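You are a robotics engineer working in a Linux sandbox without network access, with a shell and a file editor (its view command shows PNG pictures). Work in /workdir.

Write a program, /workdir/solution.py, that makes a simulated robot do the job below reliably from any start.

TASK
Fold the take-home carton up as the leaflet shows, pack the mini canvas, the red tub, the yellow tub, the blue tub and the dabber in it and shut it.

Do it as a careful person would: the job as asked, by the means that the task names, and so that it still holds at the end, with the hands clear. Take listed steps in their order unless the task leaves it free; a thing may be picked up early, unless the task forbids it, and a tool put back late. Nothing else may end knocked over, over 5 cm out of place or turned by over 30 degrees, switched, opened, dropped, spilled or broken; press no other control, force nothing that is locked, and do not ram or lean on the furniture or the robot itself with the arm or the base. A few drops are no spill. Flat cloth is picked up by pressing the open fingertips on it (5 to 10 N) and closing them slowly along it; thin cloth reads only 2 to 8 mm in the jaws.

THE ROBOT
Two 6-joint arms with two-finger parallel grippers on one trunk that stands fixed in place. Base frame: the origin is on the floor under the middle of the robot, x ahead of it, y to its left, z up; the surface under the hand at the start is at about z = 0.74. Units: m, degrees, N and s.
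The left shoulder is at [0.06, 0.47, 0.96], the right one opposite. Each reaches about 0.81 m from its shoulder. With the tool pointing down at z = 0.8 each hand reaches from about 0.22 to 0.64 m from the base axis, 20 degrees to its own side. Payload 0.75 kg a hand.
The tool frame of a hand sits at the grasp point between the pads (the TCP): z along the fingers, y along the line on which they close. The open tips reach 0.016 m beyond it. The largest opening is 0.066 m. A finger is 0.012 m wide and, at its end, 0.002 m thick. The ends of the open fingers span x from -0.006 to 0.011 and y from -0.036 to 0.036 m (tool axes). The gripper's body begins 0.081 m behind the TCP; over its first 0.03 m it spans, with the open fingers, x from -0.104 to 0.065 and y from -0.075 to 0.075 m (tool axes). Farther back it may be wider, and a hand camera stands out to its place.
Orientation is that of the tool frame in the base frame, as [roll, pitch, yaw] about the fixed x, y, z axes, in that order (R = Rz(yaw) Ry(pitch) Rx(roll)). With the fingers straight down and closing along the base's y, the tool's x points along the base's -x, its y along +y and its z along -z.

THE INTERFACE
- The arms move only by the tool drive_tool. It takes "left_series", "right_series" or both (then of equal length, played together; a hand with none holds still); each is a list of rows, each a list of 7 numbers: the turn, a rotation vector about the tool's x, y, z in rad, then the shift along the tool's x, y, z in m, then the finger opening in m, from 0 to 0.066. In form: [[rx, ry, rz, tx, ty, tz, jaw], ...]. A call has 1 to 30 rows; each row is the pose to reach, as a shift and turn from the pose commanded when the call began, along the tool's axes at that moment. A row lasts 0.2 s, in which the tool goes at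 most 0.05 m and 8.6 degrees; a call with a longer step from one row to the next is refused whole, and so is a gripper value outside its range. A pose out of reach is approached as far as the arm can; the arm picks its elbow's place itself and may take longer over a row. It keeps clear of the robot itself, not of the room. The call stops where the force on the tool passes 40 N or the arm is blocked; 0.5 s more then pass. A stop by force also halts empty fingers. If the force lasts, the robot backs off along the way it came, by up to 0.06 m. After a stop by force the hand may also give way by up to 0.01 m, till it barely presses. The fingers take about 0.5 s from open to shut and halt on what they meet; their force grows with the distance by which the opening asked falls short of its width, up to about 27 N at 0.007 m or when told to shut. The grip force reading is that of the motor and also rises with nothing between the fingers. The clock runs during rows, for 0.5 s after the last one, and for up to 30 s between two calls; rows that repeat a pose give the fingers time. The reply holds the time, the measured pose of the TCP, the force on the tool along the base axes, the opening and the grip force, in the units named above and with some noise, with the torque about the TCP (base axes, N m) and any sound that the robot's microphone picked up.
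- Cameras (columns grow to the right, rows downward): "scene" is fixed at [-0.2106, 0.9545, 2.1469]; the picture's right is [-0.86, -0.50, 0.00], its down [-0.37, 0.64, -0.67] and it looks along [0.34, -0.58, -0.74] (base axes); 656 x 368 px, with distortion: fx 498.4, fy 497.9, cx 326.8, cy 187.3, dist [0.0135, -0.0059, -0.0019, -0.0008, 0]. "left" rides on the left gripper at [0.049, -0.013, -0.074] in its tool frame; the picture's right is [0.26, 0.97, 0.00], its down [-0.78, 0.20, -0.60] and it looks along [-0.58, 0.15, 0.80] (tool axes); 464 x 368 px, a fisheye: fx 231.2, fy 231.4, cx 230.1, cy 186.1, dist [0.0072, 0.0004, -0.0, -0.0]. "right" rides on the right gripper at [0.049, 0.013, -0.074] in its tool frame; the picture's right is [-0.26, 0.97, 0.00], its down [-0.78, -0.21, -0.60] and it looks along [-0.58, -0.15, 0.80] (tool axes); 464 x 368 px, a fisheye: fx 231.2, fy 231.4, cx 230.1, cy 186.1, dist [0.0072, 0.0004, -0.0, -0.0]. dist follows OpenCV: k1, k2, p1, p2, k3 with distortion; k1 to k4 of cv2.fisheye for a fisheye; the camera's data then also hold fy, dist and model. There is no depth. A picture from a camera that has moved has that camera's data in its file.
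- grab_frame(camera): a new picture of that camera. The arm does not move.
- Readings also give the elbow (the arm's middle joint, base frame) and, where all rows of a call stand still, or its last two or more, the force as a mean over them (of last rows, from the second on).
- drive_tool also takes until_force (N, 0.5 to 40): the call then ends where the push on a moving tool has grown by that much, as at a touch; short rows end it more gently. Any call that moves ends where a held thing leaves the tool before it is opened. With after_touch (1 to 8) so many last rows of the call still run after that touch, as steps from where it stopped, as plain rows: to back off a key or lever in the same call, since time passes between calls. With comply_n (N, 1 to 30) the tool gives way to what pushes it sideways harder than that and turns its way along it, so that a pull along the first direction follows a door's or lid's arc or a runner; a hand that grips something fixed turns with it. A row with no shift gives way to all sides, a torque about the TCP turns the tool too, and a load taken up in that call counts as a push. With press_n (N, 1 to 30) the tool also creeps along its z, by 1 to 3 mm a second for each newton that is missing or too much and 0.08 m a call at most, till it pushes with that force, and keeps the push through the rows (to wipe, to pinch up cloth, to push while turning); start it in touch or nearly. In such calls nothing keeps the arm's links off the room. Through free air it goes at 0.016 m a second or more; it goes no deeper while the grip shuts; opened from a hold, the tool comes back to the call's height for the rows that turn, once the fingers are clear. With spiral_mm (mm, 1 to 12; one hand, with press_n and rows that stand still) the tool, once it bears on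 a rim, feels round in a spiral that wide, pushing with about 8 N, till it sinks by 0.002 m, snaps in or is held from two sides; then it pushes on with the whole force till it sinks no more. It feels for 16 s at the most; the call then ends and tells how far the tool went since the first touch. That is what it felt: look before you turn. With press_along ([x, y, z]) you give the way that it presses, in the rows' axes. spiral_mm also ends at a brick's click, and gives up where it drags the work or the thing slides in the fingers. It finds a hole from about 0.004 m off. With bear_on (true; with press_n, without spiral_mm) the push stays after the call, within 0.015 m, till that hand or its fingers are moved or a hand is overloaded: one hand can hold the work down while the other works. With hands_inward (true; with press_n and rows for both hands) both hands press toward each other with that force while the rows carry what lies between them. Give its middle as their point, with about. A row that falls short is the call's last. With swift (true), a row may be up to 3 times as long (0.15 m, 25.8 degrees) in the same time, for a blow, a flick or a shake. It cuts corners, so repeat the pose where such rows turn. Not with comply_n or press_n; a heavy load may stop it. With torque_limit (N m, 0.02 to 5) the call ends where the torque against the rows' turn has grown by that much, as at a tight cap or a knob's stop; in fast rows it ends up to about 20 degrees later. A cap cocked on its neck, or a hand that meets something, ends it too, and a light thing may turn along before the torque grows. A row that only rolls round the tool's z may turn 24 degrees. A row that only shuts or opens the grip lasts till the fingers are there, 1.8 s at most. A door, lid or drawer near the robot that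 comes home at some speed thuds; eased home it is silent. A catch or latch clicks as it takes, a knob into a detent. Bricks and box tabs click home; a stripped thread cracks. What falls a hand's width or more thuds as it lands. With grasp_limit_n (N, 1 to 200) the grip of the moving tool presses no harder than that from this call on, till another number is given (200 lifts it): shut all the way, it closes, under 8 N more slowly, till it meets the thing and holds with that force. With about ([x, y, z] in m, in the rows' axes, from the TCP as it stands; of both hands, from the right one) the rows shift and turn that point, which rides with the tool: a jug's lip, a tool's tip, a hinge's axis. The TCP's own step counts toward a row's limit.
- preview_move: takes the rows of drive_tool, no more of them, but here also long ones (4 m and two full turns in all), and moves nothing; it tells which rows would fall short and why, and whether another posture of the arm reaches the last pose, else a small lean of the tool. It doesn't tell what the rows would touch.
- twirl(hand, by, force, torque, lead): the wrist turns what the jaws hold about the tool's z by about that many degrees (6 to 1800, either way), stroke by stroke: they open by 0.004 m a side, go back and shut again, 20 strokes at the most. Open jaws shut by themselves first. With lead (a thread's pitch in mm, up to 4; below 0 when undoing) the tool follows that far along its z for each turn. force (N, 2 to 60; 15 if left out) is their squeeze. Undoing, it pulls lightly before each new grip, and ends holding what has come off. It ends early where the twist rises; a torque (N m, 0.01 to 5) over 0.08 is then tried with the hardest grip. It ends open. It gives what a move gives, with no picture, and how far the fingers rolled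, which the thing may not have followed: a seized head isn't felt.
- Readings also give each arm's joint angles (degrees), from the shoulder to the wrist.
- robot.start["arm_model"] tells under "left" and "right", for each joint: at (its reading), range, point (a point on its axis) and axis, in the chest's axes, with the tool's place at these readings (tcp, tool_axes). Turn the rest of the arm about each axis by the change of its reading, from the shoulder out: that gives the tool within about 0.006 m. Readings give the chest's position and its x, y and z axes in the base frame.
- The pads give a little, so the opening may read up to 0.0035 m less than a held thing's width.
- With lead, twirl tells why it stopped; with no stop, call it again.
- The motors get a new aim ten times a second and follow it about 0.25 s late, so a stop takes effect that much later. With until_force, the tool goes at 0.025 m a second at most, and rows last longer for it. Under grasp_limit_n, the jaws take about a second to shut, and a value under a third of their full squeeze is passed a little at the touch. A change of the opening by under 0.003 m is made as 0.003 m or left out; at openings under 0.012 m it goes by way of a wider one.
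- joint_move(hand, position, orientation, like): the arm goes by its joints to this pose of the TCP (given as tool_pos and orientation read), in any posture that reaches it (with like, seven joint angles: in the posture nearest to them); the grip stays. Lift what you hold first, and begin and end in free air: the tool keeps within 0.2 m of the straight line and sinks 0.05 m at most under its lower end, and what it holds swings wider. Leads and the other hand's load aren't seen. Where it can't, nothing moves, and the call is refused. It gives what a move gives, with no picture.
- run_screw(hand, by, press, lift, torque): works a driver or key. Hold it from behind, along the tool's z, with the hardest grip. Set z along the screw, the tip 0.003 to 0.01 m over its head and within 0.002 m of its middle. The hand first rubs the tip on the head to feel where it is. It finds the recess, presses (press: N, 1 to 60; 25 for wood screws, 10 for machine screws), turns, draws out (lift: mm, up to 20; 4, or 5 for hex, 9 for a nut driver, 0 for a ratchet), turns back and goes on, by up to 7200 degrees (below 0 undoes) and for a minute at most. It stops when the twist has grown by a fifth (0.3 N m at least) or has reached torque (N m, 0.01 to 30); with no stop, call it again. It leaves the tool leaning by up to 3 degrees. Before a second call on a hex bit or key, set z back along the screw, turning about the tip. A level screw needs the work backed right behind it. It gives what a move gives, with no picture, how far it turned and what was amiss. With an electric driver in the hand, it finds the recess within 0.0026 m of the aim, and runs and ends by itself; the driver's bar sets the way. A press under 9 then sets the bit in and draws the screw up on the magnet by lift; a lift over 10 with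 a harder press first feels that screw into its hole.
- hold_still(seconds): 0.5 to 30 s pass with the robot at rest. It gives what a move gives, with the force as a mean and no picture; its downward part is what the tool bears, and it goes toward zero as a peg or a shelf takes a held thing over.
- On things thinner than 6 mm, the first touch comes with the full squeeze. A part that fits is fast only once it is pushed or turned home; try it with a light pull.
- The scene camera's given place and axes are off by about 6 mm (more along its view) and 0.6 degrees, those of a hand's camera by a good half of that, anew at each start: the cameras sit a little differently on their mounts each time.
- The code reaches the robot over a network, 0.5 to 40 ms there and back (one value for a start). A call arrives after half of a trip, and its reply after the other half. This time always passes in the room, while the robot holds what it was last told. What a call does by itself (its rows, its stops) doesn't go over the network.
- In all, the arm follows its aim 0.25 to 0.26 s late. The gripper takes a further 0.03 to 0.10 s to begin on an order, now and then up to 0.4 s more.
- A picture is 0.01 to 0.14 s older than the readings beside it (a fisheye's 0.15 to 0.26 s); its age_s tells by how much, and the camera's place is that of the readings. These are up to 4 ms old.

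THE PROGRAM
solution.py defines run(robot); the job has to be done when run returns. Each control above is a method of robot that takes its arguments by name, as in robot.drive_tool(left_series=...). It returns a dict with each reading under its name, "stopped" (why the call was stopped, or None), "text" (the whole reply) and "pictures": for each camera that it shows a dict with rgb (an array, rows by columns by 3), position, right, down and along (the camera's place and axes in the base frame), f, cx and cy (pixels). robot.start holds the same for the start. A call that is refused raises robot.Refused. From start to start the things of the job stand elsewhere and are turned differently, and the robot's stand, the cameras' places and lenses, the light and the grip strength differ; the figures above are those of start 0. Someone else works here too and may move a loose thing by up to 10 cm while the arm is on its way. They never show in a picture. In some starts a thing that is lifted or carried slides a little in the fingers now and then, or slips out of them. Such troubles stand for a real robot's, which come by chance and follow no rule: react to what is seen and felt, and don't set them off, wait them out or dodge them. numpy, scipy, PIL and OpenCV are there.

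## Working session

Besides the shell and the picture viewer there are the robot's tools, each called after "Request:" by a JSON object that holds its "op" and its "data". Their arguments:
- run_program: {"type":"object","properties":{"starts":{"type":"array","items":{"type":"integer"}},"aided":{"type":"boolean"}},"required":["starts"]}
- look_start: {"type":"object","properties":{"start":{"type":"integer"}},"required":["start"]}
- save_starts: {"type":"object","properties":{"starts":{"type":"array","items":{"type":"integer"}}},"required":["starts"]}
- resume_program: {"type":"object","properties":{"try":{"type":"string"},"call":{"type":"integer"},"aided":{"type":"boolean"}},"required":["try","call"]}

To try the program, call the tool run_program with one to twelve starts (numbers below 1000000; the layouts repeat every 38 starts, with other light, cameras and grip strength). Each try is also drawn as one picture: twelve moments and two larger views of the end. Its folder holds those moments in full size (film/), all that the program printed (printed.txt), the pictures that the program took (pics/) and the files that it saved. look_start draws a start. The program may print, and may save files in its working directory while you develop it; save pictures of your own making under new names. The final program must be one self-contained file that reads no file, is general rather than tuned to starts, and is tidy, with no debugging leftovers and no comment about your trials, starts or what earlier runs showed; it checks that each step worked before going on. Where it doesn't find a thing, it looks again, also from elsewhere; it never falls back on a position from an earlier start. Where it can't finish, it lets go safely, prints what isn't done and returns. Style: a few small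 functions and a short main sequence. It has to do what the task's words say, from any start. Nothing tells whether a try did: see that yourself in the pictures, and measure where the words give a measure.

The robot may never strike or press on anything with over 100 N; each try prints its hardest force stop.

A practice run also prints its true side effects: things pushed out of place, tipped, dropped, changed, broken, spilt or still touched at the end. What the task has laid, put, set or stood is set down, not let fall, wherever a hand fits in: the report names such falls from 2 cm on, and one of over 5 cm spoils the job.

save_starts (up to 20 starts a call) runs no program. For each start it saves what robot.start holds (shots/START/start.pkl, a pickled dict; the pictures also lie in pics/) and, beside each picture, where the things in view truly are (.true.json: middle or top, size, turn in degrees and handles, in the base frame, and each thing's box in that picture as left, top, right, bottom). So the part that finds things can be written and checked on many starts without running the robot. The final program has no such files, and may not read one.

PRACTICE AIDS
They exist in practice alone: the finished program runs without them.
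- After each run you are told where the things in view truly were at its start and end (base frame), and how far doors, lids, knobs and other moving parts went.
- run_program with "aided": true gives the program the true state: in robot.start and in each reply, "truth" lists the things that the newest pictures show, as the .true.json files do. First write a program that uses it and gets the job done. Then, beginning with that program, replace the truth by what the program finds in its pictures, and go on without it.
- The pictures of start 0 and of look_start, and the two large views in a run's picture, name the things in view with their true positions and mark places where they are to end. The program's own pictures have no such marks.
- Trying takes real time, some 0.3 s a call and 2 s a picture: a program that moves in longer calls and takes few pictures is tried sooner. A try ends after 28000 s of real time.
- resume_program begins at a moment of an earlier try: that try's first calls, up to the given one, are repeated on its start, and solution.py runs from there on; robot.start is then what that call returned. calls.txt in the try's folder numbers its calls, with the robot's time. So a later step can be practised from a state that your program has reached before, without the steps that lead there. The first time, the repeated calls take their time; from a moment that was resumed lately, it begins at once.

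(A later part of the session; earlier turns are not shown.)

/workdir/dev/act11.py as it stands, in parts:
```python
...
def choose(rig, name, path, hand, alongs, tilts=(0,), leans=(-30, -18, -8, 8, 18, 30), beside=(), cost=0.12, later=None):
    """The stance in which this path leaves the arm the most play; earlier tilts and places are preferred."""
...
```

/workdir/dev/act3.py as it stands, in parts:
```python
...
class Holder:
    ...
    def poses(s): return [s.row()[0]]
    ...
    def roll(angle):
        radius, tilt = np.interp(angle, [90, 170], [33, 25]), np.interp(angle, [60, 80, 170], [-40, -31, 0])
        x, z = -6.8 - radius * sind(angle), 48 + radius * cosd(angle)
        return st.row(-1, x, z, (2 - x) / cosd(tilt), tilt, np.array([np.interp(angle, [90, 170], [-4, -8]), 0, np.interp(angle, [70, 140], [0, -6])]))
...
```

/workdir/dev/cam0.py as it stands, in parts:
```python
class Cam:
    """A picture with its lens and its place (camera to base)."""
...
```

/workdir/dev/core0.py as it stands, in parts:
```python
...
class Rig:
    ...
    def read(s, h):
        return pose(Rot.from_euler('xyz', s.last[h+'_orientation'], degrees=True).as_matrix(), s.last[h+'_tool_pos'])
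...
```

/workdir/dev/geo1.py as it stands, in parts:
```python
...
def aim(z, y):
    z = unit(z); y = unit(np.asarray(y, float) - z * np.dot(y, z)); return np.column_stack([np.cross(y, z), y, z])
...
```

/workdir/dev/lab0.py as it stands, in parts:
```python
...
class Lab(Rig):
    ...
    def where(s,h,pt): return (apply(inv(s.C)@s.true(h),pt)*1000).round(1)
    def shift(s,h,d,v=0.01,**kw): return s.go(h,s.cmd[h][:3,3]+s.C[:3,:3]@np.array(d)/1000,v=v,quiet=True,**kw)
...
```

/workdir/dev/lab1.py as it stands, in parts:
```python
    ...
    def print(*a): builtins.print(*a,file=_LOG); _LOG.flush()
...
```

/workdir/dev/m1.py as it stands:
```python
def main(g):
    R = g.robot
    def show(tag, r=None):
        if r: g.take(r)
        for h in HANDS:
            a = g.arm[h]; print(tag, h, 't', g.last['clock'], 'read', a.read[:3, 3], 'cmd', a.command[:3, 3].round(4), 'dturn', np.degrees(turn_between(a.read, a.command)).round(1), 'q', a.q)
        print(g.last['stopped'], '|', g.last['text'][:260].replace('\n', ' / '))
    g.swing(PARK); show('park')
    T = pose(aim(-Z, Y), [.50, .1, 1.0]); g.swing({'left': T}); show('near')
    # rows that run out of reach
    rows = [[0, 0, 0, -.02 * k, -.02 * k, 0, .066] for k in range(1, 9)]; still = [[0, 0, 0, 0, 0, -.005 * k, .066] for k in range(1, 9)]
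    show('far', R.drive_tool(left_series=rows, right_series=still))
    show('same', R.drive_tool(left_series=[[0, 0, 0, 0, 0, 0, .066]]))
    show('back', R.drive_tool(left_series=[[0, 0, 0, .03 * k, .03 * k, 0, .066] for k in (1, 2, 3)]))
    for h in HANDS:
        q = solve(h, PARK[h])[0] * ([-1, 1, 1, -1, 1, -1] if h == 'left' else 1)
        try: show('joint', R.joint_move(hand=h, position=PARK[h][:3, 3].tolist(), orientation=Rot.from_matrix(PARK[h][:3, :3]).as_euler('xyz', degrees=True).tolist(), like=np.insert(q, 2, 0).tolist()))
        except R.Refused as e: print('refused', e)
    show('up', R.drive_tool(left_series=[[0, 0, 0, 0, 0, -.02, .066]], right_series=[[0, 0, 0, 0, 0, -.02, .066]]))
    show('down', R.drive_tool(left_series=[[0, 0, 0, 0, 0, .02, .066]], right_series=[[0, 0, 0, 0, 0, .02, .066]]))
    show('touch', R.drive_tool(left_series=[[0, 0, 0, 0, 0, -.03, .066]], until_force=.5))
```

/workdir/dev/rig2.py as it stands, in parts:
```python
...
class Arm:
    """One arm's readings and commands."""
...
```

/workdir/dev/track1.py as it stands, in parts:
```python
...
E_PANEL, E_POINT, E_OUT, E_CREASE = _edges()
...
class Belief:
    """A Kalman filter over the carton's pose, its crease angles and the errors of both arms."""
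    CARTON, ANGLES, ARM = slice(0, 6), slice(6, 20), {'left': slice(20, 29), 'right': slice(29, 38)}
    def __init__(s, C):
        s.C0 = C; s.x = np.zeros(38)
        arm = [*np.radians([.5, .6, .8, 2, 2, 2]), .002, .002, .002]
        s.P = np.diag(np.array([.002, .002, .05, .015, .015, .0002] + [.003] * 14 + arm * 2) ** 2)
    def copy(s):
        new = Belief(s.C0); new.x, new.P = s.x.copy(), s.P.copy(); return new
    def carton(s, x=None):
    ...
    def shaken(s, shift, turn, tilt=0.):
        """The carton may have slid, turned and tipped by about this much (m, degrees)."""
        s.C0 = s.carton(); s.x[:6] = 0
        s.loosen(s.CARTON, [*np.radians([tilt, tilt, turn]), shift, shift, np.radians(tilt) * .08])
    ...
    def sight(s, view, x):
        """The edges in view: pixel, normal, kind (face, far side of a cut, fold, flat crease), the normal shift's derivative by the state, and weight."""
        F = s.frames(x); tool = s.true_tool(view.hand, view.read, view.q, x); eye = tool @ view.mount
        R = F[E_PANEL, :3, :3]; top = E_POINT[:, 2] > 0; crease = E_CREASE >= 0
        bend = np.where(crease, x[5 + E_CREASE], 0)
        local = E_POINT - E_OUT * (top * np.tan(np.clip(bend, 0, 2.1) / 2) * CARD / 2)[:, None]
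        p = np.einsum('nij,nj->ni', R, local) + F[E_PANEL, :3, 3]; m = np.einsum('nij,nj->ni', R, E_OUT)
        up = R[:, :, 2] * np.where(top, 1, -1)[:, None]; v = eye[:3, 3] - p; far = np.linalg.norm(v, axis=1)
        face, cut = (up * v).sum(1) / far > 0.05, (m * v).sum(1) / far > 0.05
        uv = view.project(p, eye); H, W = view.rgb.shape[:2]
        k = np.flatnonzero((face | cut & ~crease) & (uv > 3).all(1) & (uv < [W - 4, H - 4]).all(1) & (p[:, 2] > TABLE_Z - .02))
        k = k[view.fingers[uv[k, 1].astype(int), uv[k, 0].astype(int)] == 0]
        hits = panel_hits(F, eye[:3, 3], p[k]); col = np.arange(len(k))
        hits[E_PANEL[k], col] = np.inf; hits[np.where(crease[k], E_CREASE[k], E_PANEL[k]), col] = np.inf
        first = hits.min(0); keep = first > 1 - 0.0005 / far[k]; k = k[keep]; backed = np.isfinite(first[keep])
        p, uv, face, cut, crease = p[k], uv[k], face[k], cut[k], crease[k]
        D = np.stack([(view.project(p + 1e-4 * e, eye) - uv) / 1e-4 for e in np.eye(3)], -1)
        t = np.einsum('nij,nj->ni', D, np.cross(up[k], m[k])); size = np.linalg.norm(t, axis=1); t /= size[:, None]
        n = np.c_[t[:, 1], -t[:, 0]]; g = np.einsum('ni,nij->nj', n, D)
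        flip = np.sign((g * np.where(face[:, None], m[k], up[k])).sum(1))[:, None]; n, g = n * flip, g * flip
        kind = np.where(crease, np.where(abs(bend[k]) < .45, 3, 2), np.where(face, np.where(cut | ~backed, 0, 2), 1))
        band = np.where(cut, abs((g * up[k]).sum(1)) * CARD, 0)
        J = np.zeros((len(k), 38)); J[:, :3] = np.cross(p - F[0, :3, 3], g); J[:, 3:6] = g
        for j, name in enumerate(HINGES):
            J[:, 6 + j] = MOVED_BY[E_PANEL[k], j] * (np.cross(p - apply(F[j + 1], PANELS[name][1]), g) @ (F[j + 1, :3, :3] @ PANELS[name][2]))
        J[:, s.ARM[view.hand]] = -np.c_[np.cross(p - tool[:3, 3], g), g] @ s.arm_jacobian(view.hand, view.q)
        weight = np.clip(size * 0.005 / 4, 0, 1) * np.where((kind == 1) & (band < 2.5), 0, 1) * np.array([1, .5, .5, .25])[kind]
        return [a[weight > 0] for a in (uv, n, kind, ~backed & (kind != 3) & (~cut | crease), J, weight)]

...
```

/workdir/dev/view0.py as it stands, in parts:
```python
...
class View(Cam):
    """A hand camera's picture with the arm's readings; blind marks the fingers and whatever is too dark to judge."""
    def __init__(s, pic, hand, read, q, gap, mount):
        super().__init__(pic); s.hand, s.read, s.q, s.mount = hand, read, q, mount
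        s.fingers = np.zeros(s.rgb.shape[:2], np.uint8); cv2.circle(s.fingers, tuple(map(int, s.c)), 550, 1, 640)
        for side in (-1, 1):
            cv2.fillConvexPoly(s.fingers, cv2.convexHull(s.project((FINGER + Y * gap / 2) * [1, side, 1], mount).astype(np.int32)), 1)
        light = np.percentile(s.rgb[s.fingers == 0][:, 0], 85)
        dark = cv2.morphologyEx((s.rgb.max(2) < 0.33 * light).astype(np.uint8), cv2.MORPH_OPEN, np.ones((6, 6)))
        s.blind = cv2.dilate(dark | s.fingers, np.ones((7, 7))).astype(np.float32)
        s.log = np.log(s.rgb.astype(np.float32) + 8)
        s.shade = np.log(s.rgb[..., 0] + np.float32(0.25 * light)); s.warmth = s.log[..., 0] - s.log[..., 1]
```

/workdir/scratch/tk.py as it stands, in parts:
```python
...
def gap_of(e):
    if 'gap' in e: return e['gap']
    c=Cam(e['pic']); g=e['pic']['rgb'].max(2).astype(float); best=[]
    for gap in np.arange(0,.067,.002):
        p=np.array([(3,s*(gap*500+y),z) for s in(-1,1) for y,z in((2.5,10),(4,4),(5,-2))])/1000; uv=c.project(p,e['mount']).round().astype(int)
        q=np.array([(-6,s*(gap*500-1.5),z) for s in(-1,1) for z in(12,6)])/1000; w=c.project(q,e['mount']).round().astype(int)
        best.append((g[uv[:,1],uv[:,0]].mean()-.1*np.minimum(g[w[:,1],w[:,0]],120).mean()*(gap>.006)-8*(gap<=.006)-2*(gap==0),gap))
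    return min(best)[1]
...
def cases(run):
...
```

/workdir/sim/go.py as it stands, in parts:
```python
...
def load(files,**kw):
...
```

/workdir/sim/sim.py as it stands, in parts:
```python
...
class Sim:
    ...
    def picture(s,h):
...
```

View /workdir/scratch/a.png

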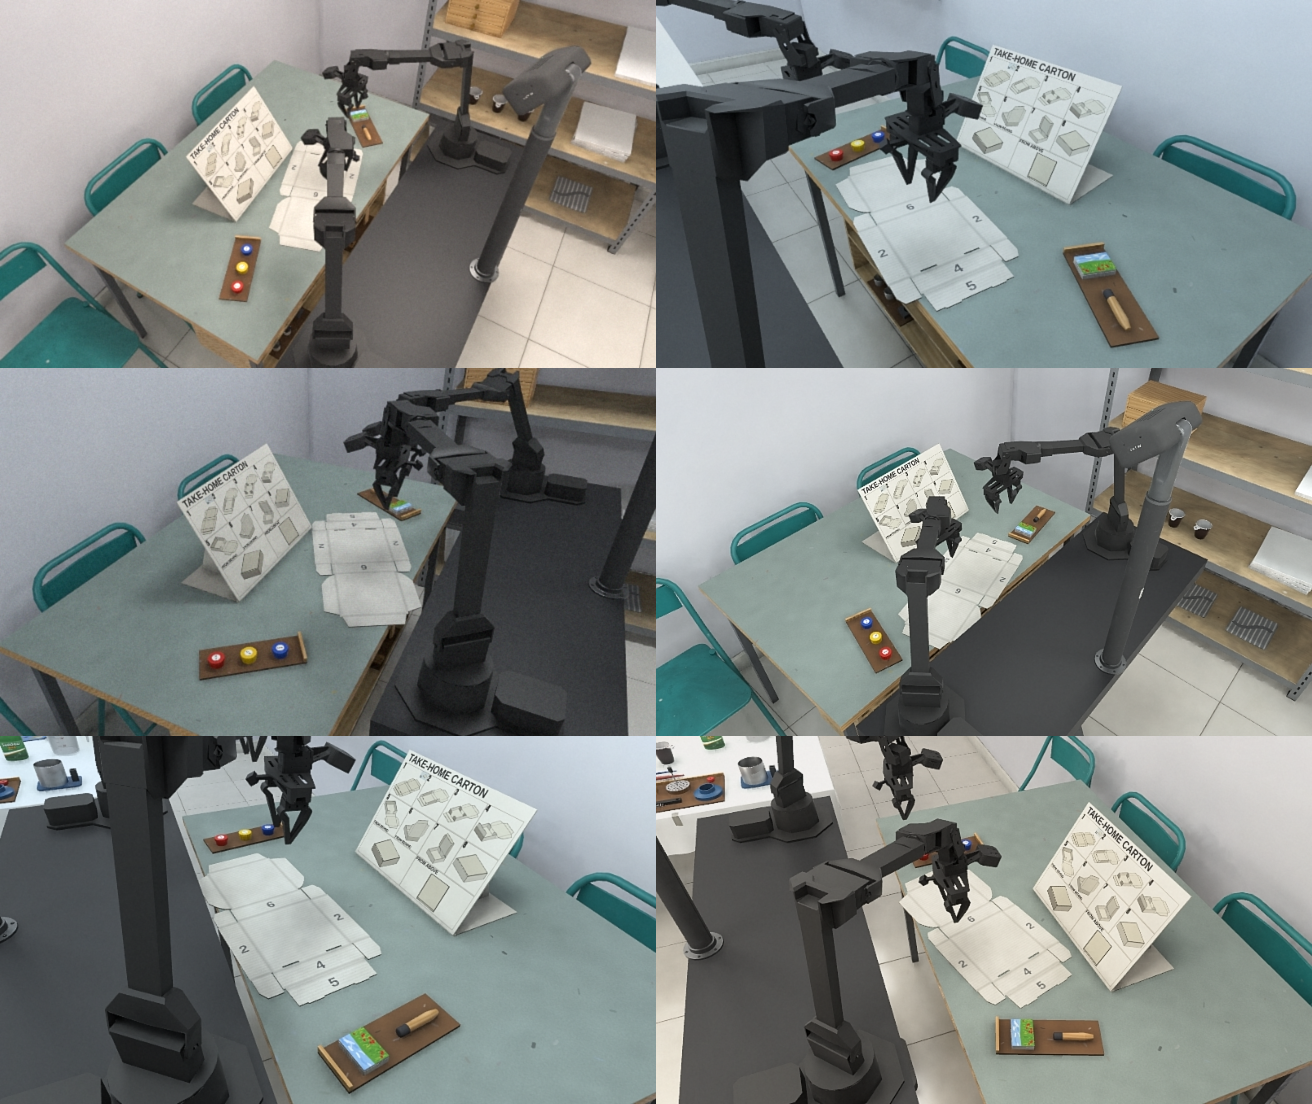

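```bash
mkdir -p /workdir/src && cd /workdir/src && cat > 01_geo.py <<'E'
"""Folds the take-home carton, packs the art things in it and shuts it.

The hand cameras keep track of the carton's place, its crease angles and the arms' own errors. Each fold is made by one
hand while the other holds the carton down, and is looked at afterwards and repeated if need be. Folded card springs
back, so every flap is taken well past the angle at which it is to stay.

Poses are 4 x 4 matrices in metres; angles are in degrees; places on the carton are in millimetres.
"""
import itertools
import time

import cv2
import numpy as np
from scipy.spatial import ConvexHull
from scipy.spatial.transform import Rotation

HANDS = ('left', 'right')
X, Y, Z = np.eye(3)
OUTWARD = {'left': Y, 'right': -Y}
STILL = np.zeros(3)
TABLE_Z = 0.74


class Upset(Exception):
    """A move did not go as planned."""


class GaveUp(Exception):
    """The job can't be finished."""


# ---------------------------------------------------------------- Geometry

def sind(angle): return np.sin(np.radians(angle))
def cosd(angle): return np.cos(np.radians(angle))
def way(angle): return np.exp(1j * np.radians(angle))
def norm(v): return np.linalg.norm(v, axis=-1)
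def unit(v): return np.asarray(v, float) / (np.linalg.norm(v) + 1e-12)
def rot(axis, angle): return cv2.Rodrigues(unit(axis) * np.radians(angle))[0]
def inv(T): return pose(T[:3, :3].T, -T[:3, :3].T @ T[:3, 3])
def apply(T, points): return np.asarray(points) @ T[:3, :3].T + T[:3, 3]
def yaw_of(T): return np.degrees(np.arctan2(T[1, 0], T[0, 0]))
def on_table(x, y, yaw): return pose(rot(Z, yaw), [x, y, TABLE_Z])
def shifted(T, shift): return pose(T[:3, :3], T[:3, 3] + shift)
def raised(T, mm): return shifted(T, Z * mm / 1000)
def turn_between(A, B): return Rotation.from_matrix(B[:3, :3] @ A[:3, :3].T).as_rotvec()
def turned(T, turn, shift): return pose(cv2.Rodrigues(turn)[0] @ T[:3, :3], T[:3, 3] + shift)
def between(A, B, t): return turned(A, turn_between(A, B) * t, (B - A)[:3, 3] * t)
def steps(start, end, size): return np.linspace(start, end, int(abs(end - start) / size) + 2)
def other(hand): return HANDS[hand == 'left']


def pose(R, place):
    T = np.eye(4)
    T[:3, :3], T[:3, 3] = R, place
    return T


def downward(closing):
    """The tool's axes with the fingers straight down, closing along a level direction."""
    return np.column_stack([np.cross(Z, closing), closing, -Z])


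E
cat > 02_kin.py <<'E'
# ---------------------------------------------------------------- The arms' build

SHOULDER = {'left': np.array([0.06, 0.47, 0.96]), 'right': np.array([0.06, -0.47, 0.96])}
UPPER, KINK, FORE, HAND = np.hypot(0.3, 0.06), np.degrees(np.arctan(0.2)), 0.3, 0.1997
TOOL = np.array([[0, 0, 1], [0, 1, 0], [-1, 0, 0.]])
SENSE = {'left': np.array([-1, 1, 1, -1, 1, -1]), 'right': np.ones(6)}
JOINT_RANGE = np.array([[-174, -103, 19, -174, -104, -174], [174, 69, 177, 174, 125, 174]])
OPEN = 0.066
TIP = np.array([0.0037, 0, 0.016])
FINGER = np.array([(-1.2, 0, 16), (8.6, 0, 16), (8.6, 2.2, 16), (21, 18, -28), (28, 27, -50), (19, 28, -52), (16, 26, -76),
                   (19, 8, -89), (-27, 0, -60)]) / 1000
BULK = np.array([(0, y, -92, 23) for y in (-56, -28, 0, 28, 56)]
                + [(-76, 0, -120, 33), (-35, 0, -120, 33), (42, -10, -88, 24), (42, 10, -88, 24), (0, 0, -160, 36), (0, 0, -200, 40)]) / 1000


def chain(hand, q):
    """The tool's pose at these joint angles, and each joint's point and axis."""
    waist, shoulder = rot(Z, q[0]), SHOULDER[hand]
    elbow = shoulder + waist @ rot(Y, q[1] + KINK) @ Z * UPPER
    fore = waist @ rot(Y, q[1] + q[2] - 90)
    wrist, rolled = elbow + fore[:, 0] * FORE, fore @ rot(X, q[3])
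    last = rolled @ rot(Y, q[4]) @ rot(X, q[5])
    return (pose(last @ TOOL, wrist + last[:, 0] * HAND), np.array([shoulder, shoulder, elbow, wrist, wrist, wrist]),
            np.array([Z, waist[:, 1], waist[:, 1], fore[:, 0], rolled[:, 1], last[:, 0]]))


def to_wrist(hand, T):
    return T[:3, 3] - HAND * T[:3, 2] - SHOULDER[hand]


def solve(hand, T):
    """The joint angles that bring the tool to a pose, or as near as the stretched arm gets."""
    d = to_wrist(hand, T)
    waist = np.degrees(np.arctan2(d[1], d[0]))
    bend = np.degrees(np.arccos(np.clip((d @ d - UPPER ** 2 - FORE ** 2) / (2 * UPPER * FORE), -1, 0.987)))
    lean = np.degrees(np.arctan2(np.hypot(d[0], d[1]), d[2])) - np.angle(UPPER + FORE * way(bend), deg=True)
    M = (rot(Z, waist) @ rot(Y, lean + bend - 90)).T @ T[:3, :3] @ TOOL.T
    wrist = np.degrees([np.arctan2(M[1, 0], -M[2, 0]), np.arccos(np.clip(M[0, 0], -1, 1)), np.arctan2(M[0, 1], M[0, 2])])
    return np.array([waist, lean - KINK, bend + KINK, *wrist])


def jacobian(hand, q):
    """The tool's turn and shift for each joint's turn, and for a plain shift."""
    T, points, axes = chain(hand, q)
    return np.block([[axes.T, np.zeros((3, 3))], [np.cross(axes, T[:3, 3] - points).T, np.eye(3)]])


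def fingertips(T, gap):
    return apply(T, [TIP - Y * gap / 2, TIP + Y * gap / 2])


def balls(hand, T):
    """Centres and radii of spheres that cover a gripper's body and its forearm."""
    elbow, wrist = chain(hand, solve(hand, T))[1][2:4]
    return np.vstack([apply(T, BULK[:, :3]), np.linspace(elbow, wrist, 6)[:-1]]), np.r_[BULK[:, 3], [0.04] * 5]


def comfort(hand, poses):
    """How many degrees the arm has left to its nearest limit on its way through these poses."""
    q = np.unwrap([solve(hand, T) for T in poses], period=360, axis=0).T
    beyond = np.clip(norm([to_wrist(hand, T) for T in poses]) - 0.604, 0, None)
    return np.min([70 - q[1], (q[2] - 25) / 2 - 300 * beyond, (176 - q[2]) / 2, q[4] - 12, 126 - q[4], *(175 - abs(q[[3, 5]])) / 2])


E
cat > 03_model.py <<'E'
# ---------------------------------------------------------------- The carton's build
# Its frame lies under the middle of the base, with y toward the lid. L and R are its left and right as seen from the front
# wall; fear and bear are the front and back ears.

CARD = 0.0028
SPAN = dict(side=48.5, front=48.2, top=6.8, inner=44.6, back=48., lid=183.2, wing=40.6, flap=38.7)
SLOTS = [np.array([(k * 33, -92.1), (k * 69.5, -92.1), (k * 69.5, -87.3), (k * 33, -87.3)][::-k]) / 1000 for k in (-1, 1)]


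def cut_blank():
    """For each panel its parent, a point on its crease, the crease's axis and its outline on the flat blank."""
    middle = dict(base=(None, 0, 1, [(91.5, -96.5), (91.5, 96.5)]),
                  front=('base', -96.5, -1, [(93.6, -144.7), (93.6, -96.5)]),
                  top=('front', -144.7, -1, [(89.7, -151.5), (90, -144.7)]),
                  inner=('top', -151.5, -1, [(32.5, -196.1), (35, -199), (66, -199), (68.5, -196.1), (86.6, -196.1), (89.7, -151.5)]),
                  back=('base', 96.5, 1, [(92, 96.5), (92, 144.5)]),
                  lid=('back', 144.5, 1, [(86.7, 144.5), (86.7, 327.7)]),
                  flap=('lid', 327.7, 1, [(81.5, 327.7), (69.5, 366.4)]))
    right = dict(side=('base', (91.5, 0), (0, -1), [(91.5, -93.3), (140, -93.3), (140, 93.3), (91.5, 93.3)]),
                 fear=('side', (0, -93.3), (-1, 0), [(95.3, -152), (128, -152), (138.1, -133), (138.1, -93.3), (95.3, -93.3)]),
                 bear=('side', (0, 93.3), (1, 0), [(95.3, 93.3), (138.1, 93.3), (138.1, 128), (128, 147.1), (95.3, 147.1)]),
                 wing=('lid', (86.7, 0), (0, -1), [(86.7, 149.2), (97, 152.4), (107, 160.6), (117, 173.6), (127.3, 193), (127.3, 304.5), (86.7, 320.2)]))
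    panels = {name: (parent, (0, y), (sense, 0), half + [(-u, v) for u, v in half[::-1]]) for name, (parent, y, sense, half) in middle.items()}
    for (end, k), (name, (parent, point, axis, outline)) in itertools.product((('L', -1), ('R', 1)), right.items()):
        panels[name + end] = parent + end * (parent in right), (k * point[0], point[1]), (axis[0], k * axis[1]), [(k * u, v) for u, v in outline][::k]
    return {name: (parent, np.array([*point, 500 * CARD]) / 1000, np.array([*axis, 0.]), np.array(outline) / 1000)
            for name, (parent, point, axis, outline) in panels.items()}


PANELS = cut_blank()
NAMES = list(PANELS)
HINGES = NAMES[1:]


def lineage(name):
    return [] if name == 'base' else lineage(PANELS[name][0]) + [name]


def fold(angles):
    """Each panel's pose in the carton's frame at these crease angles."""
    frames = {'base': np.eye(4)}
    for name in HINGES:
        parent, point, axis, _ = PANELS[name]
        R = rot(axis, angles.get(name, 0.))
        frames[name] = frames[parent] @ pose(R, point - R @ point)
    return frames


def hull(outline):
    """Outward normals and distances of the lines that bound an outline."""
    planes = ConvexHull(outline).equations
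    return planes[:, :2], -planes[:, 2]


def beyond(bounds, points):
    """How far points lie outside a hull, seen from above; below 0 inside it."""
    return (points[..., :2] @ bounds[0].T - bounds[1]).max(-1)


MOVED_BY = np.array([[hinge in lineage(name) for hinge in HINGES] for name in NAMES])
HULLS = [hull(PANELS[name][3]) for name in NAMES]


def border_points():
    """Points along the panels' borders: panel, place, outward normal, and the panel that is creased on there (or -1)."""
    found = []
    for i, name in enumerate(NAMES):
        for outline in [PANELS[name][3]] + SLOTS * (name == 'base'):
            for a, b in zip(outline, np.roll(outline, -1, 0)):
                out, count = unit([(b - a)[1], -(b - a)[0]]), round(norm(b - a) / 0.005)
                for p in a + np.outer(np.arange(count) + 0.5, b - a) / max(count, 1):
                    joined = [j for j, bounds in enumerate(HULLS) if j != i and beyond(bounds, p + 0.0005 * out) < 0]
                    if not joined or joined[0] > i:
                        found += [(i, (*p, z), (*out, 0), joined[0] if joined else -1) for z in (0, CARD)]
    return [np.array(column) for column in zip(*found)]


EDGE_PANEL, EDGE_POINT, EDGE_OUT, EDGE_CREASE = border_points()


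def panel_hits(frames, eye, points):
    """For each panel, where the line of sight to each point meets it (1 is at the point), or inf."""
    hits = np.full((len(NAMES), len(points)), np.inf)
    for i, bounds in enumerate(HULLS):
        start = apply(inv(frames[i]), eye)
        ray = apply(inv(frames[i]), points) - start
        for z in (0.0003, CARD - 0.0003):
            t = (z - start[2]) / np.where(abs(ray[:, 2]) < 1e-9, 1e-9, ray[:, 2])
            hits[i] = np.minimum(hits[i], np.where((beyond(bounds, start + ray * t[:, None]) < -0.0003) & (t > 0), t, np.inf))
    return hits


E
cat > 04_view.py <<'E'
# ---------------------------------------------------------------- The hand cameras

class Camera:
    """A hand camera: its fisheye lens, and its mount on the tool as fitted to the fingers in its picture."""

    def __init__(self, picture, tool, gap):
        self.f = np.array([picture['f'], picture.get('fy', picture['f'])])
        self.centre = np.array([picture['cx'], picture['cy']])
        self.bend = [*np.asarray(picture.get('dist', []), float)[3::-1], 1]
        axes = Rotation.from_matrix(np.column_stack([picture['right'], picture['down'], picture['along']])).as_matrix()
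        self.mount = self.fit_mount(picture['rgb'].max(2), inv(tool) @ pose(axes, picture['position']), gap)
        self.tint = np.zeros(3)

    def project(self, points, eye):
        p = apply(inv(eye), points)
        off_axis = np.hypot(p[..., 0], p[..., 1]) + 1e-12
        angle = np.arctan2(off_axis, p[..., 2])
        return p[..., :2] * (angle * np.polyval(self.bend, angle * angle) / off_axis)[..., None] * self.f + self.centre

    @staticmethod
    def finger_edges(gap):
        """Points on the fingers' outlines, with the direction of each."""
        lines = [((-1.18, .03, 16), (-.346, .092, -1), np.linspace(2, 50, 20), 1), ((-1.18, .03, 16), (1, 0, 0), np.linspace(1.95, 7.8, 6), -1),
                 ((8.57, 2.2, 16), (.209, .406, -1), np.linspace(2, 35, 20), -1)]
        both = [((np.add(start, np.multiply(along, d)) / 1000 + Y * gap / 2) * [1, k, 1], np.multiply(along, [1, k, 1]) * k * sense)
                for k in (-1, 1) for start, along, spread, sense in lines for d in spread]
        return map(np.array, zip(*both))

    def fit_mount(self, grey, given, gap):
        points, along = self.finger_edges(gap)
        x, prior = np.zeros(6), np.diag(np.repeat([0.005, 0.0035], 3) ** -2)
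        def seen(x, shift=0.): return self.project(points + shift, turned(given, x[:3], x[3:]))
        for reach in (25, 15, 8, 4, 3, 2):
            uv = seen(x)
            normal = (seen(x, along * 1e-4) - uv)[:, ::-1] * [-1, 1]
            normal /= norm(normal)[:, None]
            d = np.arange(-reach - 1, reach + 1.01, 0.5)
            lines = (uv[:, None] + normal[:, None] * d[:, None]).astype(np.float32)
            smooth = cv2.GaussianBlur(np.minimum(grey, 255 if reach < 5 else 110).astype(np.float32), (0, 0), 0.7)
            profile, d = cv2.remap(smooth, lines[..., 0], lines[..., 1], cv2.INTER_LINEAR), d[1:-1]
            rise = np.clip(profile[:, 2:] - profile[:, :-2], 0, None)
            from_dark = rise * (profile[:, 1:-1] < 170)
            peak = (from_dark * np.exp(-0.5 * (d / reach) ** 2)).argmax(1)
            mass = (rise * (abs(np.arange(len(d)) - peak[:, None]) <= 3)) ** 2
            found = uv + normal * (mass @ d / (mass.sum(1) + 1e-9))[:, None]
            for _ in range(6):
                miss, *nudged = [((seen(x + 1e-5 * e) - found) * normal).sum(1) for e in np.eye(7, 6, -1)]
                J = (nudged - miss).T / 1e-5
                weight = (from_dark.max(1) > 5) / (max(0.5, reach / 4) ** 2 + miss ** 2)
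                x = x - np.linalg.solve(J.T @ (J * weight[:, None]) + prior, J.T @ (weight * miss) + prior @ x)
        return turned(given, x[:3], x[3:])


class View:
    """A hand camera's picture with the arm's readings; blind marks the fingers and whatever is too dark to judge."""

    def __init__(self, rgb, camera, arm):
        self.rgb, self.camera, self.hand, self.read, self.q = rgb, camera, arm.hand, arm.read, arm.q
        self.eye = arm.read @ camera.mount
        self.fingers = np.zeros(rgb.shape[:2], np.uint8)
        cv2.circle(self.fingers, tuple(map(int, camera.centre)), 550, 1, 640)
        for k in (-1, 1):
            finger = camera.project((FINGER + Y * arm.gap / 2) * [1, k, 1], camera.mount)
            cv2.fillConvexPoly(self.fingers, cv2.convexHull(finger.astype(np.int32)), 1)
        light = np.percentile(rgb[self.fingers == 0][:, 0], 85)
        dark = cv2.morphologyEx((rgb.max(2) < 0.33 * light).astype(np.uint8), cv2.MORPH_OPEN, np.ones((6, 6)))
        self.blind = cv2.dilate(dark | self.fingers, np.ones((7, 7))).astype(np.float32)
        self.log = np.log(rgb.astype(np.float32) + 8)
        self.shade, self.warmth = np.log(rgb[..., 0] + np.float32(0.25 * light)), self.log[..., 0] - self.log[..., 1]

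    def edge_profiles(self, uv, normal, kind, outline, reach):
        """Shifts along each edge's normal, how strongly the picture shows the edge at each, and which edges are hidden."""
        fine = 2 if reach < 8 else 1
        d, two = np.arange(-reach - 2, reach + 2.1, 1 / fine), 2 * fine

        def sample(image, aside, border=0):
            lines = (uv[:, None] + normal[:, None] * d[:, None] + aside * normal[:, None, ::-1] * [1, -1]).astype(np.float32)
            return cv2.remap(image, lines[..., 0], lines[..., 1], cv2.INTER_LINEAR, borderValue=border)

        def across(image, blur):
            image = cv2.GaussianBlur(image, (0, 0), blur + reach / 25)
            profile = sum(sample(image, aside) for aside in (-2, 0, 2)) / 3
            return profile, profile[:, fine:-3 * fine] - profile[:, 3 * fine:-fine]

        shade, drop = across(self.shade, 0.6)
        groove = np.minimum(shade[:, :-2 * two], shade[:, 2 * two:]) - shade[:, two:-two]
        strength = np.choose(kind[:, None], [drop, -drop, 1.5 * abs(drop), 3 * groove])
        strength = np.maximum(strength, outline[:, None] * np.maximum(0.4 * abs(drop), 2 * (across(self.warmth, 1.2)[1] - 0.012)))
        hidden = sample(self.blind, 0, 1)[:, two:-two] > 0
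        return d[two:-two], np.where(hidden, 0, strength), hidden[:, hidden.shape[1] // 2]


E
cat > 05_track.py <<'E'
# ---------------------------------------------------------------- Keeping track of the carton

class Belief:
    """A Kalman filter over the carton's pose, its crease angles and the errors of both arms."""
    ANGLES, ARM = slice(6, 20), {'left': slice(20, 29), 'right': slice(29, 38)}

    def __init__(self):
        self.start, self.x = on_table(0, 0, 0), np.zeros(38)
        self.P = np.diag(np.square([0.003] * 20 + [*np.radians([0.5, 0.6, 0.8, 2, 2, 2]), 0.002, 0.002, 0.002] * 2))
        self.share = self.score = self.edges = 0.

    def carton(self): return turned(self.start, self.x[:3], self.x[3:6])
    def angles(self): return dict(zip(HINGES, np.degrees(self.x[self.ANGLES])))
    def frames(self): return self.carton() @ np.array([*fold(self.angles()).values()])
    def loosen(self, part, sd): self.P[part, part] += np.diag(np.square(sd))

    def points(self):
        frames = self.frames()[EDGE_PANEL]
        return np.einsum('nij,nj->ni', frames[:, :3, :3], EDGE_POINT) + frames[:, :3, 3]

    def anew(self, parts=(), values=(), sds=()):
        """A copy with some parts of the state set afresh."""
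        new = Belief()
        new.start, new.x, new.P = self.start, self.x.copy(), self.P.copy()
        for i, value, sd in zip(parts, values, sds):
            new.P[i, :] = new.P[:, i] = 0
            new.x[i], new.P[i, i] = value, sd ** 2
        return new

    def guessing(self, angles, sd=7):
        return self.anew([6 + HINGES.index(name) for name in angles], np.radians([*angles.values()]), [np.radians(sd)] * len(angles))

    def placed(self, T, shift=0.012, turn=3):
        """A copy in which the carton lies flat on the table within about this much of a pose."""
        new = self.anew(range(6), [0] * 6, [0.003, 0.003, np.radians(turn), shift, shift, 0.0003])
        new.start = on_table(*T[:2, 3], yaw_of(T))
        return new

    def true_tool(self, hand, T, q, sense=1):
        """Where a tool that is read at T really is; with sense -1, the reverse."""
        error = sense * jacobian(hand, q) @ self.x[self.ARM[hand]]
        return turned(T, error[:3], error[3:])

    def eye(self, view):
        return self.true_tool(view.hand, view.read, view.q) @ view.camera.mount

    def sight(self, view):
        """The edges in view: pixel, normal, kind (face, far side of a cut, fold, flat crease), whether they lie against the
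        table, the derivative of their shift by the state, and their weight."""
        frames, eye, project = self.frames(), self.eye(view), view.camera.project
        R, top, crease = frames[EDGE_PANEL, :3, :3], EDGE_POINT[:, 2] > 0, EDGE_CREASE >= 0
        bend = np.where(crease, self.x[5 + EDGE_CREASE], 0)
        out, up = np.einsum('nij,nj->ni', R, EDGE_OUT), R[:, :, 2] * np.where(top, 1, -1)[:, None]
        p = self.points() - out * (top * np.tan(np.clip(bend, 0, 2.1) / 2) * CARD / 2)[:, None]
        uv, far = project(p, eye), norm(eye[:3, 3] - p)
        face, cut = (((eye[:3, 3] - p) * normal).sum(1) / far > 0.05 for normal in (up, out))
        k = np.flatnonzero((face | cut & ~crease) & (uv > 3).all(1) & (uv < np.subtract(view.rgb.shape[1::-1], 4)).all(1) & (p[:, 2] > TABLE_Z - 0.02))
        k = k[view.fingers[uv[k, 1].astype(int), uv[k, 0].astype(int)] == 0]
        hits = panel_hits(frames, eye[:3, 3], p[k])
        for own in (EDGE_PANEL, np.where(crease, EDGE_CREASE, EDGE_PANEL)):
            hits[own[k], np.arange(len(k))] = np.inf
        clear = hits.min(0) > 1 - 0.0005 / far[k]
        k, backed = k[clear], np.isfinite(hits.min(0)[clear])
        p, uv, face, cut, crease, bend, out, up = (a[k] for a in (p, uv, face, cut, crease, bend, out, up))
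        by_shift = np.stack([(project(p + 1e-4 * e, eye) - uv) / 1e-4 for e in np.eye(3)], -1)
        along = np.einsum('nij,nj->ni', by_shift, np.cross(up, out))
        normal = along[:, ::-1] * [1, -1] / norm(along)[:, None]
        normal *= np.sign(np.einsum('ni,nij,nj->n', normal, by_shift, np.where(face[:, None], out, up)))[:, None]
        g = np.einsum('ni,nij->nj', normal, by_shift)
        J = np.zeros((len(k), 38))
        J[:, :6] = np.c_[np.cross(p - frames[0, :3, 3], g), g]
        for j, name in enumerate(HINGES):
            J[:, 6 + j] = MOVED_BY[EDGE_PANEL[k], j] * (np.cross(p - apply(frames[j + 1], PANELS[name][1]), g) @ frames[j + 1, :3, :3] @ PANELS[name][2])
        J[:, self.ARM[view.hand]] = -np.c_[np.cross(p - view.read[:3, 3], g), g] @ jacobian(view.hand, view.q)
        kind = np.where(crease, np.where(abs(bend) < 0.45, 3, 2), np.where(face, np.where(cut | ~backed, 0, 2), 1))
        too_thin = (kind == 1) & (abs((g * up).sum(1)) * CARD < 2.5)
        weight = np.clip(norm(along) / 800, 0, 1) * ~too_thin * np.array([1, 0.5, 0.5, 0.25])[kind]
        return [a[weight > 0] for a in (uv, normal, kind, ~backed & (kind != 3) & (~cut | crease), J, weight)]

    def fitted(self, view):
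        """A copy that is fitted to a picture, with the share of its edges that were found and a score to compare guesses by."""
        new, info = self.anew(), np.linalg.inv(self.P)
        for doubt in (1, 0.6, 0.35, 0.2, 0.12, 0.07, 0.04, 0, 0):
            uv, normal, kind, outline, J, weight = new.sight(view)
            if len(uv) < 15:
                return self.anew()
            sd = np.clip(doubt * np.sqrt(((J @ self.P) * J).sum(1)), 0, 20) + 0.8
            d, strength, hidden = view.edge_profiles(uv, normal, kind, outline, int(min(40, 2.5 * np.percentile(sd, 90))))
            before, after = np.roll(strength, 1, 1), np.roll(strength, -1, 1)
            likely = ((strength >= before) & (strength > after) & (abs(d) < d[-1])) * np.clip((strength - 0.012) / 0.08, 0, 1) * (1 + strength)
            at = d + (d[1] - d[0]) * np.clip((after - before) / (2 * (2 * strength - before - after) + 1e-6), -0.5, 0.5)
            weight, change = weight * ~hidden, np.zeros(38)
            for _ in range(4):
                pull = likely * np.exp(-0.5 * ((at - (J @ change)[:, None]) / sd[:, None]) ** 2)
                total = pull.sum(1)
                trust = weight / (total + 0.15) / (2 * sd) ** 2
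                A = J.T @ (J * (trust * total)[:, None]) + info
                change = np.linalg.solve(A, J.T @ (trust * (pull * at).sum(1)) - info @ (new.x - self.x))
            new.x += change
        found, P, moved = weight @ (total > 0.15), np.linalg.inv(A), new.x - self.x
        new.P, new.edges = (P + P.T) / 2, weight.sum()
        new.share, new.score = found / (new.edges + 5), found - 0.7 * (new.edges - found) - 0.5 * moved @ info @ moved
        new.debug = uv, normal, kind, hidden, total, (pull * at).sum(1) / (total + 1e-9) #dev
        return new

    def seeing(self, views):
        """A copy that is fitted to those of the pictures that bear it out."""
        new, fits = self.anew(), []
        for view in views:
            fits.append(new.fitted(view))
            new = fits[-1] if fits[-1].share > 0.45 else new
        share = sum(fit.share * fit.edges for fit in fits) / (sum(fit.edges for fit in fits) + 1e-9)
        new.share, new.score = share, sum(fit.score for fit in fits)
        new.fits = [(round(fit.share, 2), round(fit.edges)) for fit in fits] #dev
        return new


E
cat > 06_find.py <<'E'
# ---------------------------------------------------------------- Finding things by their colours

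# By how much redder (a), yellower (b) and brighter (v) than the table they are, in logarithms.
COLOURS = dict(table=lambda a, b, v: (abs(a) < .035) & (abs(b) < .08) & (v < .3),
               card=lambda a, b, v: ((a > .04) | (v > .3)) & (a < .18) & (abs(b) < .16),
               board=lambda a, b, v: (a > .2) & (a < .55) & (b > .08) & (b < .65),
               wood=lambda a, b, v: (a > .2) & (a < .55) & (b > .15) & (b < .65) & (v > -.36),
               dark=lambda a, b, v: (a < .2) & (abs(b) < .25) & (v < -.45),
               red=lambda a, b, v: a > .62,
               yellow=lambda a, b, v: (a > 0) & (a < .5) & (b > .7),
               blue=lambda a, b, v: (a < .12) & (b < -.33),
               sky=lambda a, b, v: (a < .06) & (b < -.09) & (b > -.42) & (v > -.2),
               grass=lambda a, b, v: (a < .17) & (b > .35))


def prism(outline, low, high): return np.array([(x, y, z) for x, y in outline for z in (low, high)]) / 1000
def block(x0, x1, y0, y1, low, high): return prism(itertools.product((x0, x1), (y0, y1)), low, high)
def carton_shape(angles): return [('card', apply(F, prism(PANELS[name][3] * 1000, 0, CARD * 1000))) for name, F in fold(angles).items()]


TUB = prism([(18 * cosd(a), 18 * sind(a)) for a in range(0, 360, 30)], 0, 20)
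BOARD = block(-120, 120, -45, 45, 0, 6)
BOARD_HULL = hull(BOARD[::2, :2])
SHAPES = {'mini canvas': [('sky', block(-35, 35, 4, 25, 16, 16)), ('grass', block(-35, 35, -25, 2, 16, 16))],
          'red tub': [('red', TUB)], 'yellow tub': [('yellow', TUB)], 'blue tub': [('blue', TUB)],
          'dabber': [('wood', block(-45, 24, -7.5, 7.5, 8.5, 8.5)), ('dark', block(26, 45, -8, 8, 8.5, 8.5))]}


def table_tint(views):
    """The table's colour in one camera: the greener of the plain greys ahead."""
    ahead, found = np.array([*itertools.product(np.arange(0.36, 0.75, 0.006), np.arange(-0.6, 0.6, 0.006), [TABLE_Z])]), []
    for view in views:
        uv = view.camera.project(ahead, view.eye)
        u, v = uv[norm(uv - view.camera.centre) < 175].astype(int).T
        colour = cv2.blur(view.log, (3, 3))[v, u]
        colour = colour[(colour.min(1) > 4.2) & (np.ptp(colour, axis=1) < 0.4)]
        green = colour[:, 1] - colour[:, 0]
        found.append(colour[green.argsort()[int(0.6 * len(green)):]])
    colour = np.vstack(found)
    return np.median(colour - colour.mean(1, keepdims=True), 0)


def evidence(view, colour):
    """For each pixel 1 where it has this colour, -1 where it has another and 0 where that can't be told."""
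    c = cv2.GaussianBlur(view.log, (0, 0), 0.8) - view.camera.tint
    a, b, v = c[..., 0] - c[..., 1], c[..., 1] - c[..., 2], c.mean(2)
    table = COLOURS['table'](a, b, 0) & (view.blind == 0) & (view.rgb.max(2) < 240)
    v = v - np.median(v[table] if table.sum() > 2000 else v[view.blind == 0] - 0.3)
    unknown = (view.fingers > 0) | COLOURS['dark'](a, b, v + 0.25) & (colour != 'dark')
    return np.where(unknown, 0, 2. * COLOURS[colour](a, b, v) - 1).astype(np.float32)


def plan_view(view, colour, centre, cells, size):
    """The evidence for a colour as it falls on the level plane through centre; rows run along x."""
    k = np.arange(-cells, cells + 1) * size
    uv = view.camera.project(centre + np.stack(np.broadcast_arrays(k[:, None], k, 0.), -1), view.eye).astype(np.float32)
    return cv2.remap(evidence(view, colour), uv[..., 0], uv[..., 1], cv2.INTER_LINEAR)


def find(views, shape, near, reach, yaws, size):
    """Where on the level of near a shape's coloured parts match these views best: a score of up to 1, and the pose."""
    points, colours = np.vstack([part for _, part in shape]), {colour for colour, _ in shape}
    centre, cells = near + Z * np.median(points[:, 2]), int(reach / size)
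    half = int((norm(points[:, :2]).max() + 0.6 * np.ptp(points[:, 2])) / size) + 8
    plans, best = [{colour: plan_view(view, colour, centre, cells + half, size) for colour in colours} for view in views], (-np.inf, None)
    for yaw in yaws:
        sums = dict.fromkeys(colours, 0)
        for view, plan in zip(views, plans):
            eye, masks = view.eye[:3, 3], {colour: np.zeros((2 * half + 1,) * 2, np.float32) for colour in colours}
            for colour, part in shape:
                rays = part @ rot(Z, yaw).T + near - eye
                cast = (eye - centre + rays * (centre[2] - eye[2]) / np.minimum(rays[:, 2:], -0.02)) / size + half
                cv2.fillConvexPoly(masks[colour], cv2.convexHull((cast[:, 1::-1] * 16).astype(np.int32)), 1, shift=4)
            whole = np.max([*masks.values()], 0)
            around = cv2.dilate(whole, np.ones((11, 11))) - whole
            for colour, mask in masks.items():
                sums[colour] += np.array([cv2.matchTemplate(seen, area / (area.sum() + 1e-3), cv2.TM_CCORR)
                                          for area in (mask, around) for seen in (np.maximum(plan[colour], 0), abs(plan[colour]))])
        each = [hit / (seen + 0.15) - (spilt + 0.05) / (seen_around + 0.1) for hit, seen, spilt, seen_around in sums.values()]
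        score = (np.mean(each, 0) + np.min(each, 0)) / 2
        if score.max() > best[0]:
            i, j = np.unravel_index(score.argmax(), score.shape)
            best = score.max(), pose(rot(Z, yaw), near + size * np.array([i - cells, j - cells, 0]))
    return best


def table_edge(views):
    """How far ahead the table begins."""
    rows = sum(plan_view(view, 'table', np.array([0.3, 0, TABLE_Z]), 125, 0.004) for view in views).sum(1)
    return 0.3 + (np.convolve(rows, [1] * 6 + [-1] * 6, 'same')[90:150].argmax() - 35.5) * 0.004


E
cd /workdir; python3 - <<'E'
import re
print(open('scratch/tk.py').read())
print(open('runs/037_start8/calls.txt').read()[:600])
E
```

```text
import sys,pickle,os,glob; sys.path.insert(0,'/workdir/scratch'); from rd import rd
os.environ['OMP_NUM_THREADS']=os.environ['OPENBLAS_NUM_THREADS']='1'
OPT=eval('dict(%s)'%os.environ.get('OPT',''))
for f in ('geo1','cam0','model0','kin0','view0','track1'): exec(open('/workdir/dev/'+f+'.py').read())
np.set_printoptions(suppress=True,linewidth=200); cv2.setNumThreads(1)
def belief(e):
    B=Belief.__new__(Belief); B.__dict__.update(pickle.loads(e['belief'])); return B
def gap_of(e):
    if 'gap' in e: return e['gap']
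    c=Cam(e['pic']); g=e['pic']['rgb'].max(2).astype(float); best=[]
    for gap in np.arange(0,.067,.002):
        p=np.array([(3,s*(gap*500+y),z) for s in(-1,1) for y,z in((2.5,10),(4,4),(5,-2))])/1000; uv=c.project(p,e['mount']).round().astype(int)
        q=np.array([(-6,s*(gap*500-1.5),z) for s in(-1,1) for z in(12,6)])/1000; w=c.project(q,e['mount']).round().astype(int)
        best.append((g[uv[:,1],uv[:,0]].mean()-.1*np.minimum(g[w[:,1],w[:,0]],120).mean()*(gap>.006)-8*(gap<=.006)-2*(gap==0),gap))
    return min(best)[1]
def view(e): return View(e['pic'],e['cam'],e['read'],e['q'],gap_of(e),e['mount'])
def overlay(e,B,tag='',sc=1.):
    im=e['pic']['rgb'][:,:,::-1].copy(); im[view(e).blind>0,0]=110; im=cv2.resize(im,None,fx=sc,fy=sc,interpolation=cv2.INTER_CUBIC)
    if hasattr(B,'debug'):
        uv,n,kind,hidden,total,r=B.debug
        for p,k,h,t in zip(uv,kind,hidden,total):
            c=(120,60,60) if h else ((0,200,0) if k<2 else (200,200,0)) if t>.15 else (0,0,255) if k<2 else (0,140,255)
            cv2.circle(im,tuple(((p+.5)*sc).astype(int).tolist()),1,c,-1)
    im=cv2.rotate(im,cv2.ROTATE_180); cv2.putText(im,tag,(4,14),0,.5,(0,255,255),1); return im
def sheet(ims,cols):
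    while len(ims)%cols: ims.append(ims[0]*0)
    cv2.imwrite('/workdir/scratch/a.png',np.vstack([np.hstack(ims[i:i+cols]) for i in range(0,len(ims),cols)]))
def cases(run):
    T={}
    for i,e in enumerate(rd(run)):
        e.setdefault('truth',{})
        if 'belief' in e:
            e['i']=i; e['run']=run; B=belief(e); e['stale']=B.angles()
            for n in HINGES:
                if n in e['truth']: B.expect(n,e['truth'][n]['now'],1.)
            e['B']=B; yield e
if __name__=='__main__':
    ims=[]
    for a in sys.argv[1:]:
        run,*idx=a.split(':'); out=[]
        for e in cases(run):
            if idx and str(e['i']) not in idx[0].split(','): continue
            B=e['B']; B.shaken(.003,1); t=time.time(); N=B.fitted(view(e)); out.append(f"{e['i']}{e['cam'][0]}:{e['tag']} {N.share:.2f}")
            if idx: ims.append(overlay(e,N,out[-1]))
        print(run,' '.join(out),round(time.time()-t,2))
    if ims: sheet(ims,3)

1 1.4 s drive_tool
2 3.7 s drive_tool
3 4.4 s drive_tool
4 5.2 s drive_tool
5 6.6 s drive_tool
6 8.1 s joint_move
7 8.9 s joint_move
8 9.6 s drive_tool
9 10.4 s drive_tool
10 11.3 s drive_tool
```

```bash
cd /workdir && cat > scratch/reg.py <<'E'
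exec(open('/workdir/scratch/tk.py').read().split("if __name__")[0]); exec(open('/workdir/dev/eye1.py').read()); exec(open('/workdir/dev/rig2.py').read())
import types
N=types.ModuleType('N')
for f in sorted(glob.glob('/workdir/src/0[1-6]*.py')): exec(compile(open(f).read(),f,'exec'),N.__dict__)
print(len(E_POINT),len(N.EDGE_POINT),all(np.allclose(a,b) for n in PANELS for a,b in zip(PANELS[n][1:],N.PANELS[n][1:])),[N.PANELS[n][0] for n in N.NAMES]==[PANELS[n][0] for n in NAMES])
print(np.abs(aim(-Z,X)-N.downward(X)).max())
for n in (0,3,7):
    st=pickle.load(open(f'/workdir/shots/{n}/start.pkl','rb'))
    for h in HANDS:
        a=Arm(h,st); c=Cam(st['pictures'][h]); M=fit_mount(c,inv(a.read)@c.T,a.gap); t=time.time(); C=N.Camera(st['pictures'][h],a.read,a.gap); print(abs(M-C.mount).max().round(6),round(time.time()-t,2),abs(N.solve(h,a.read)-solve(h,a.read)[0]).max().round(6),end=' | ')
print()
def nview(e,gap):
    c=N.Camera.__new__(N.Camera); p=e['pic']; c.f=np.array([p['f'],p['fy']]); c.centre=np.array([p['cx'],p['cy']]); c.bend=[*np.asarray(p['dist'])[3::-1],1]; c.mount=e['mount']; c.tint=np.zeros(3)
    return N.View(p['rgb'],c,types.SimpleNamespace(hand=e['cam'],read=e['read'],q=e['q'],gap=gap))
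for e in list(cases('032_start8'))[::9]:
    B=e['B']; B.shaken(.003,1); t=time.time(); v=view(e); t0=time.time(); O=B.fitted(v); t1=time.time()
    M=N.Belief(); M.start,M.x,M.P=B.C0,B.x.copy(),B.P.copy(); w=nview(e,gap_of(e)); t2=time.time(); M=M.fitted(w)
    print(e['tag'],round(O.share,3),round(M.share,3),abs(O.x-M.x).max().round(5),round(t1-t0,2),round(time.time()-t2,2))
S=pickle.load(open('/workdir/scratch/survey.pkl','rb')); L=[e for e in S[8] if e['cam']!='scene']
V=[View(e['pic'],e['cam'],e['read'],e['q'],.066,e['mount']) for e in L]; W=[nview(e,.066) for e in L]
for h in HANDS:
    t=table_tint([v for v in V if v.hand==h]); t2=N.table_tint([v for v in W if v.hand==h]); print(t,t2)
    for v,w in zip(V,W):
        if v.hand==h: v.tint=t; v.T=v.read@v.mount; w.camera.tint=t2
print(table_edge(V),N.table_edge(W))
for f,U,sh in ((find,V,SHAPES),(N.find,W,N.SHAPES)):
    t=time.time(); r=f(U[:2],carton_shape({}),np.array([.43,-.1,.74]),.2,range(-48,49,4),.005); r2=f(U[3:],sh['dabber'],np.array([.48,-.41,.746]),.26,range(0,360,12),.0025); print(r[0],r[1][:2,3],r2[0],r2[1][:2,3],time.time()-t)
E
python3 scratch/reg.py
```

```text
1728 1728 True True
0.0
0.0 0.04 0.0 | 0.0 0.04 0.0 | 0.0 0.03 0.0 | 0.0 0.03 0.0 | 0.0 0.03 0.0 | 0.0 0.02 0.0 | 
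slide 0.888 0.888 0.0001 0.06 0.06
scooped 0.795 0.796 8e-05 0.07 0.08
hold 0.77 0.767 0.00048 0.06 0.07
eared 0.797 0.803 0.00138 0.06 0.07
eared 0.88 0.88 0.00011 0.06 0.07
carried 0.883 0.883 0.00014 0.07 0.07
lay 0.864 0.864 4e-05 0.04 0.05
carried 0.755 0.754 0.00014 0.07 0.08
scooped 0.841 0.841 0.0001 0.05 0.05
back 0.744 0.744 0.00062 0.08 0.08
[-0.1283505   0.05659509  0.07178879] [-0.12840128  0.05665374  0.07172084]
[-0.05692673  0.03362179  0.02339554] [-0.0569458   0.03367734  0.02336597]
0.27 0.27
0.487271 [ 0.38  -0.045] 0.58538747 [ 0.6275 -0.34  ] 0.7622551918029785
0.48728788 [ 0.38  -0.045] 0.58538634 [ 0.6275 -0.34  ] 0.765326976776123
```

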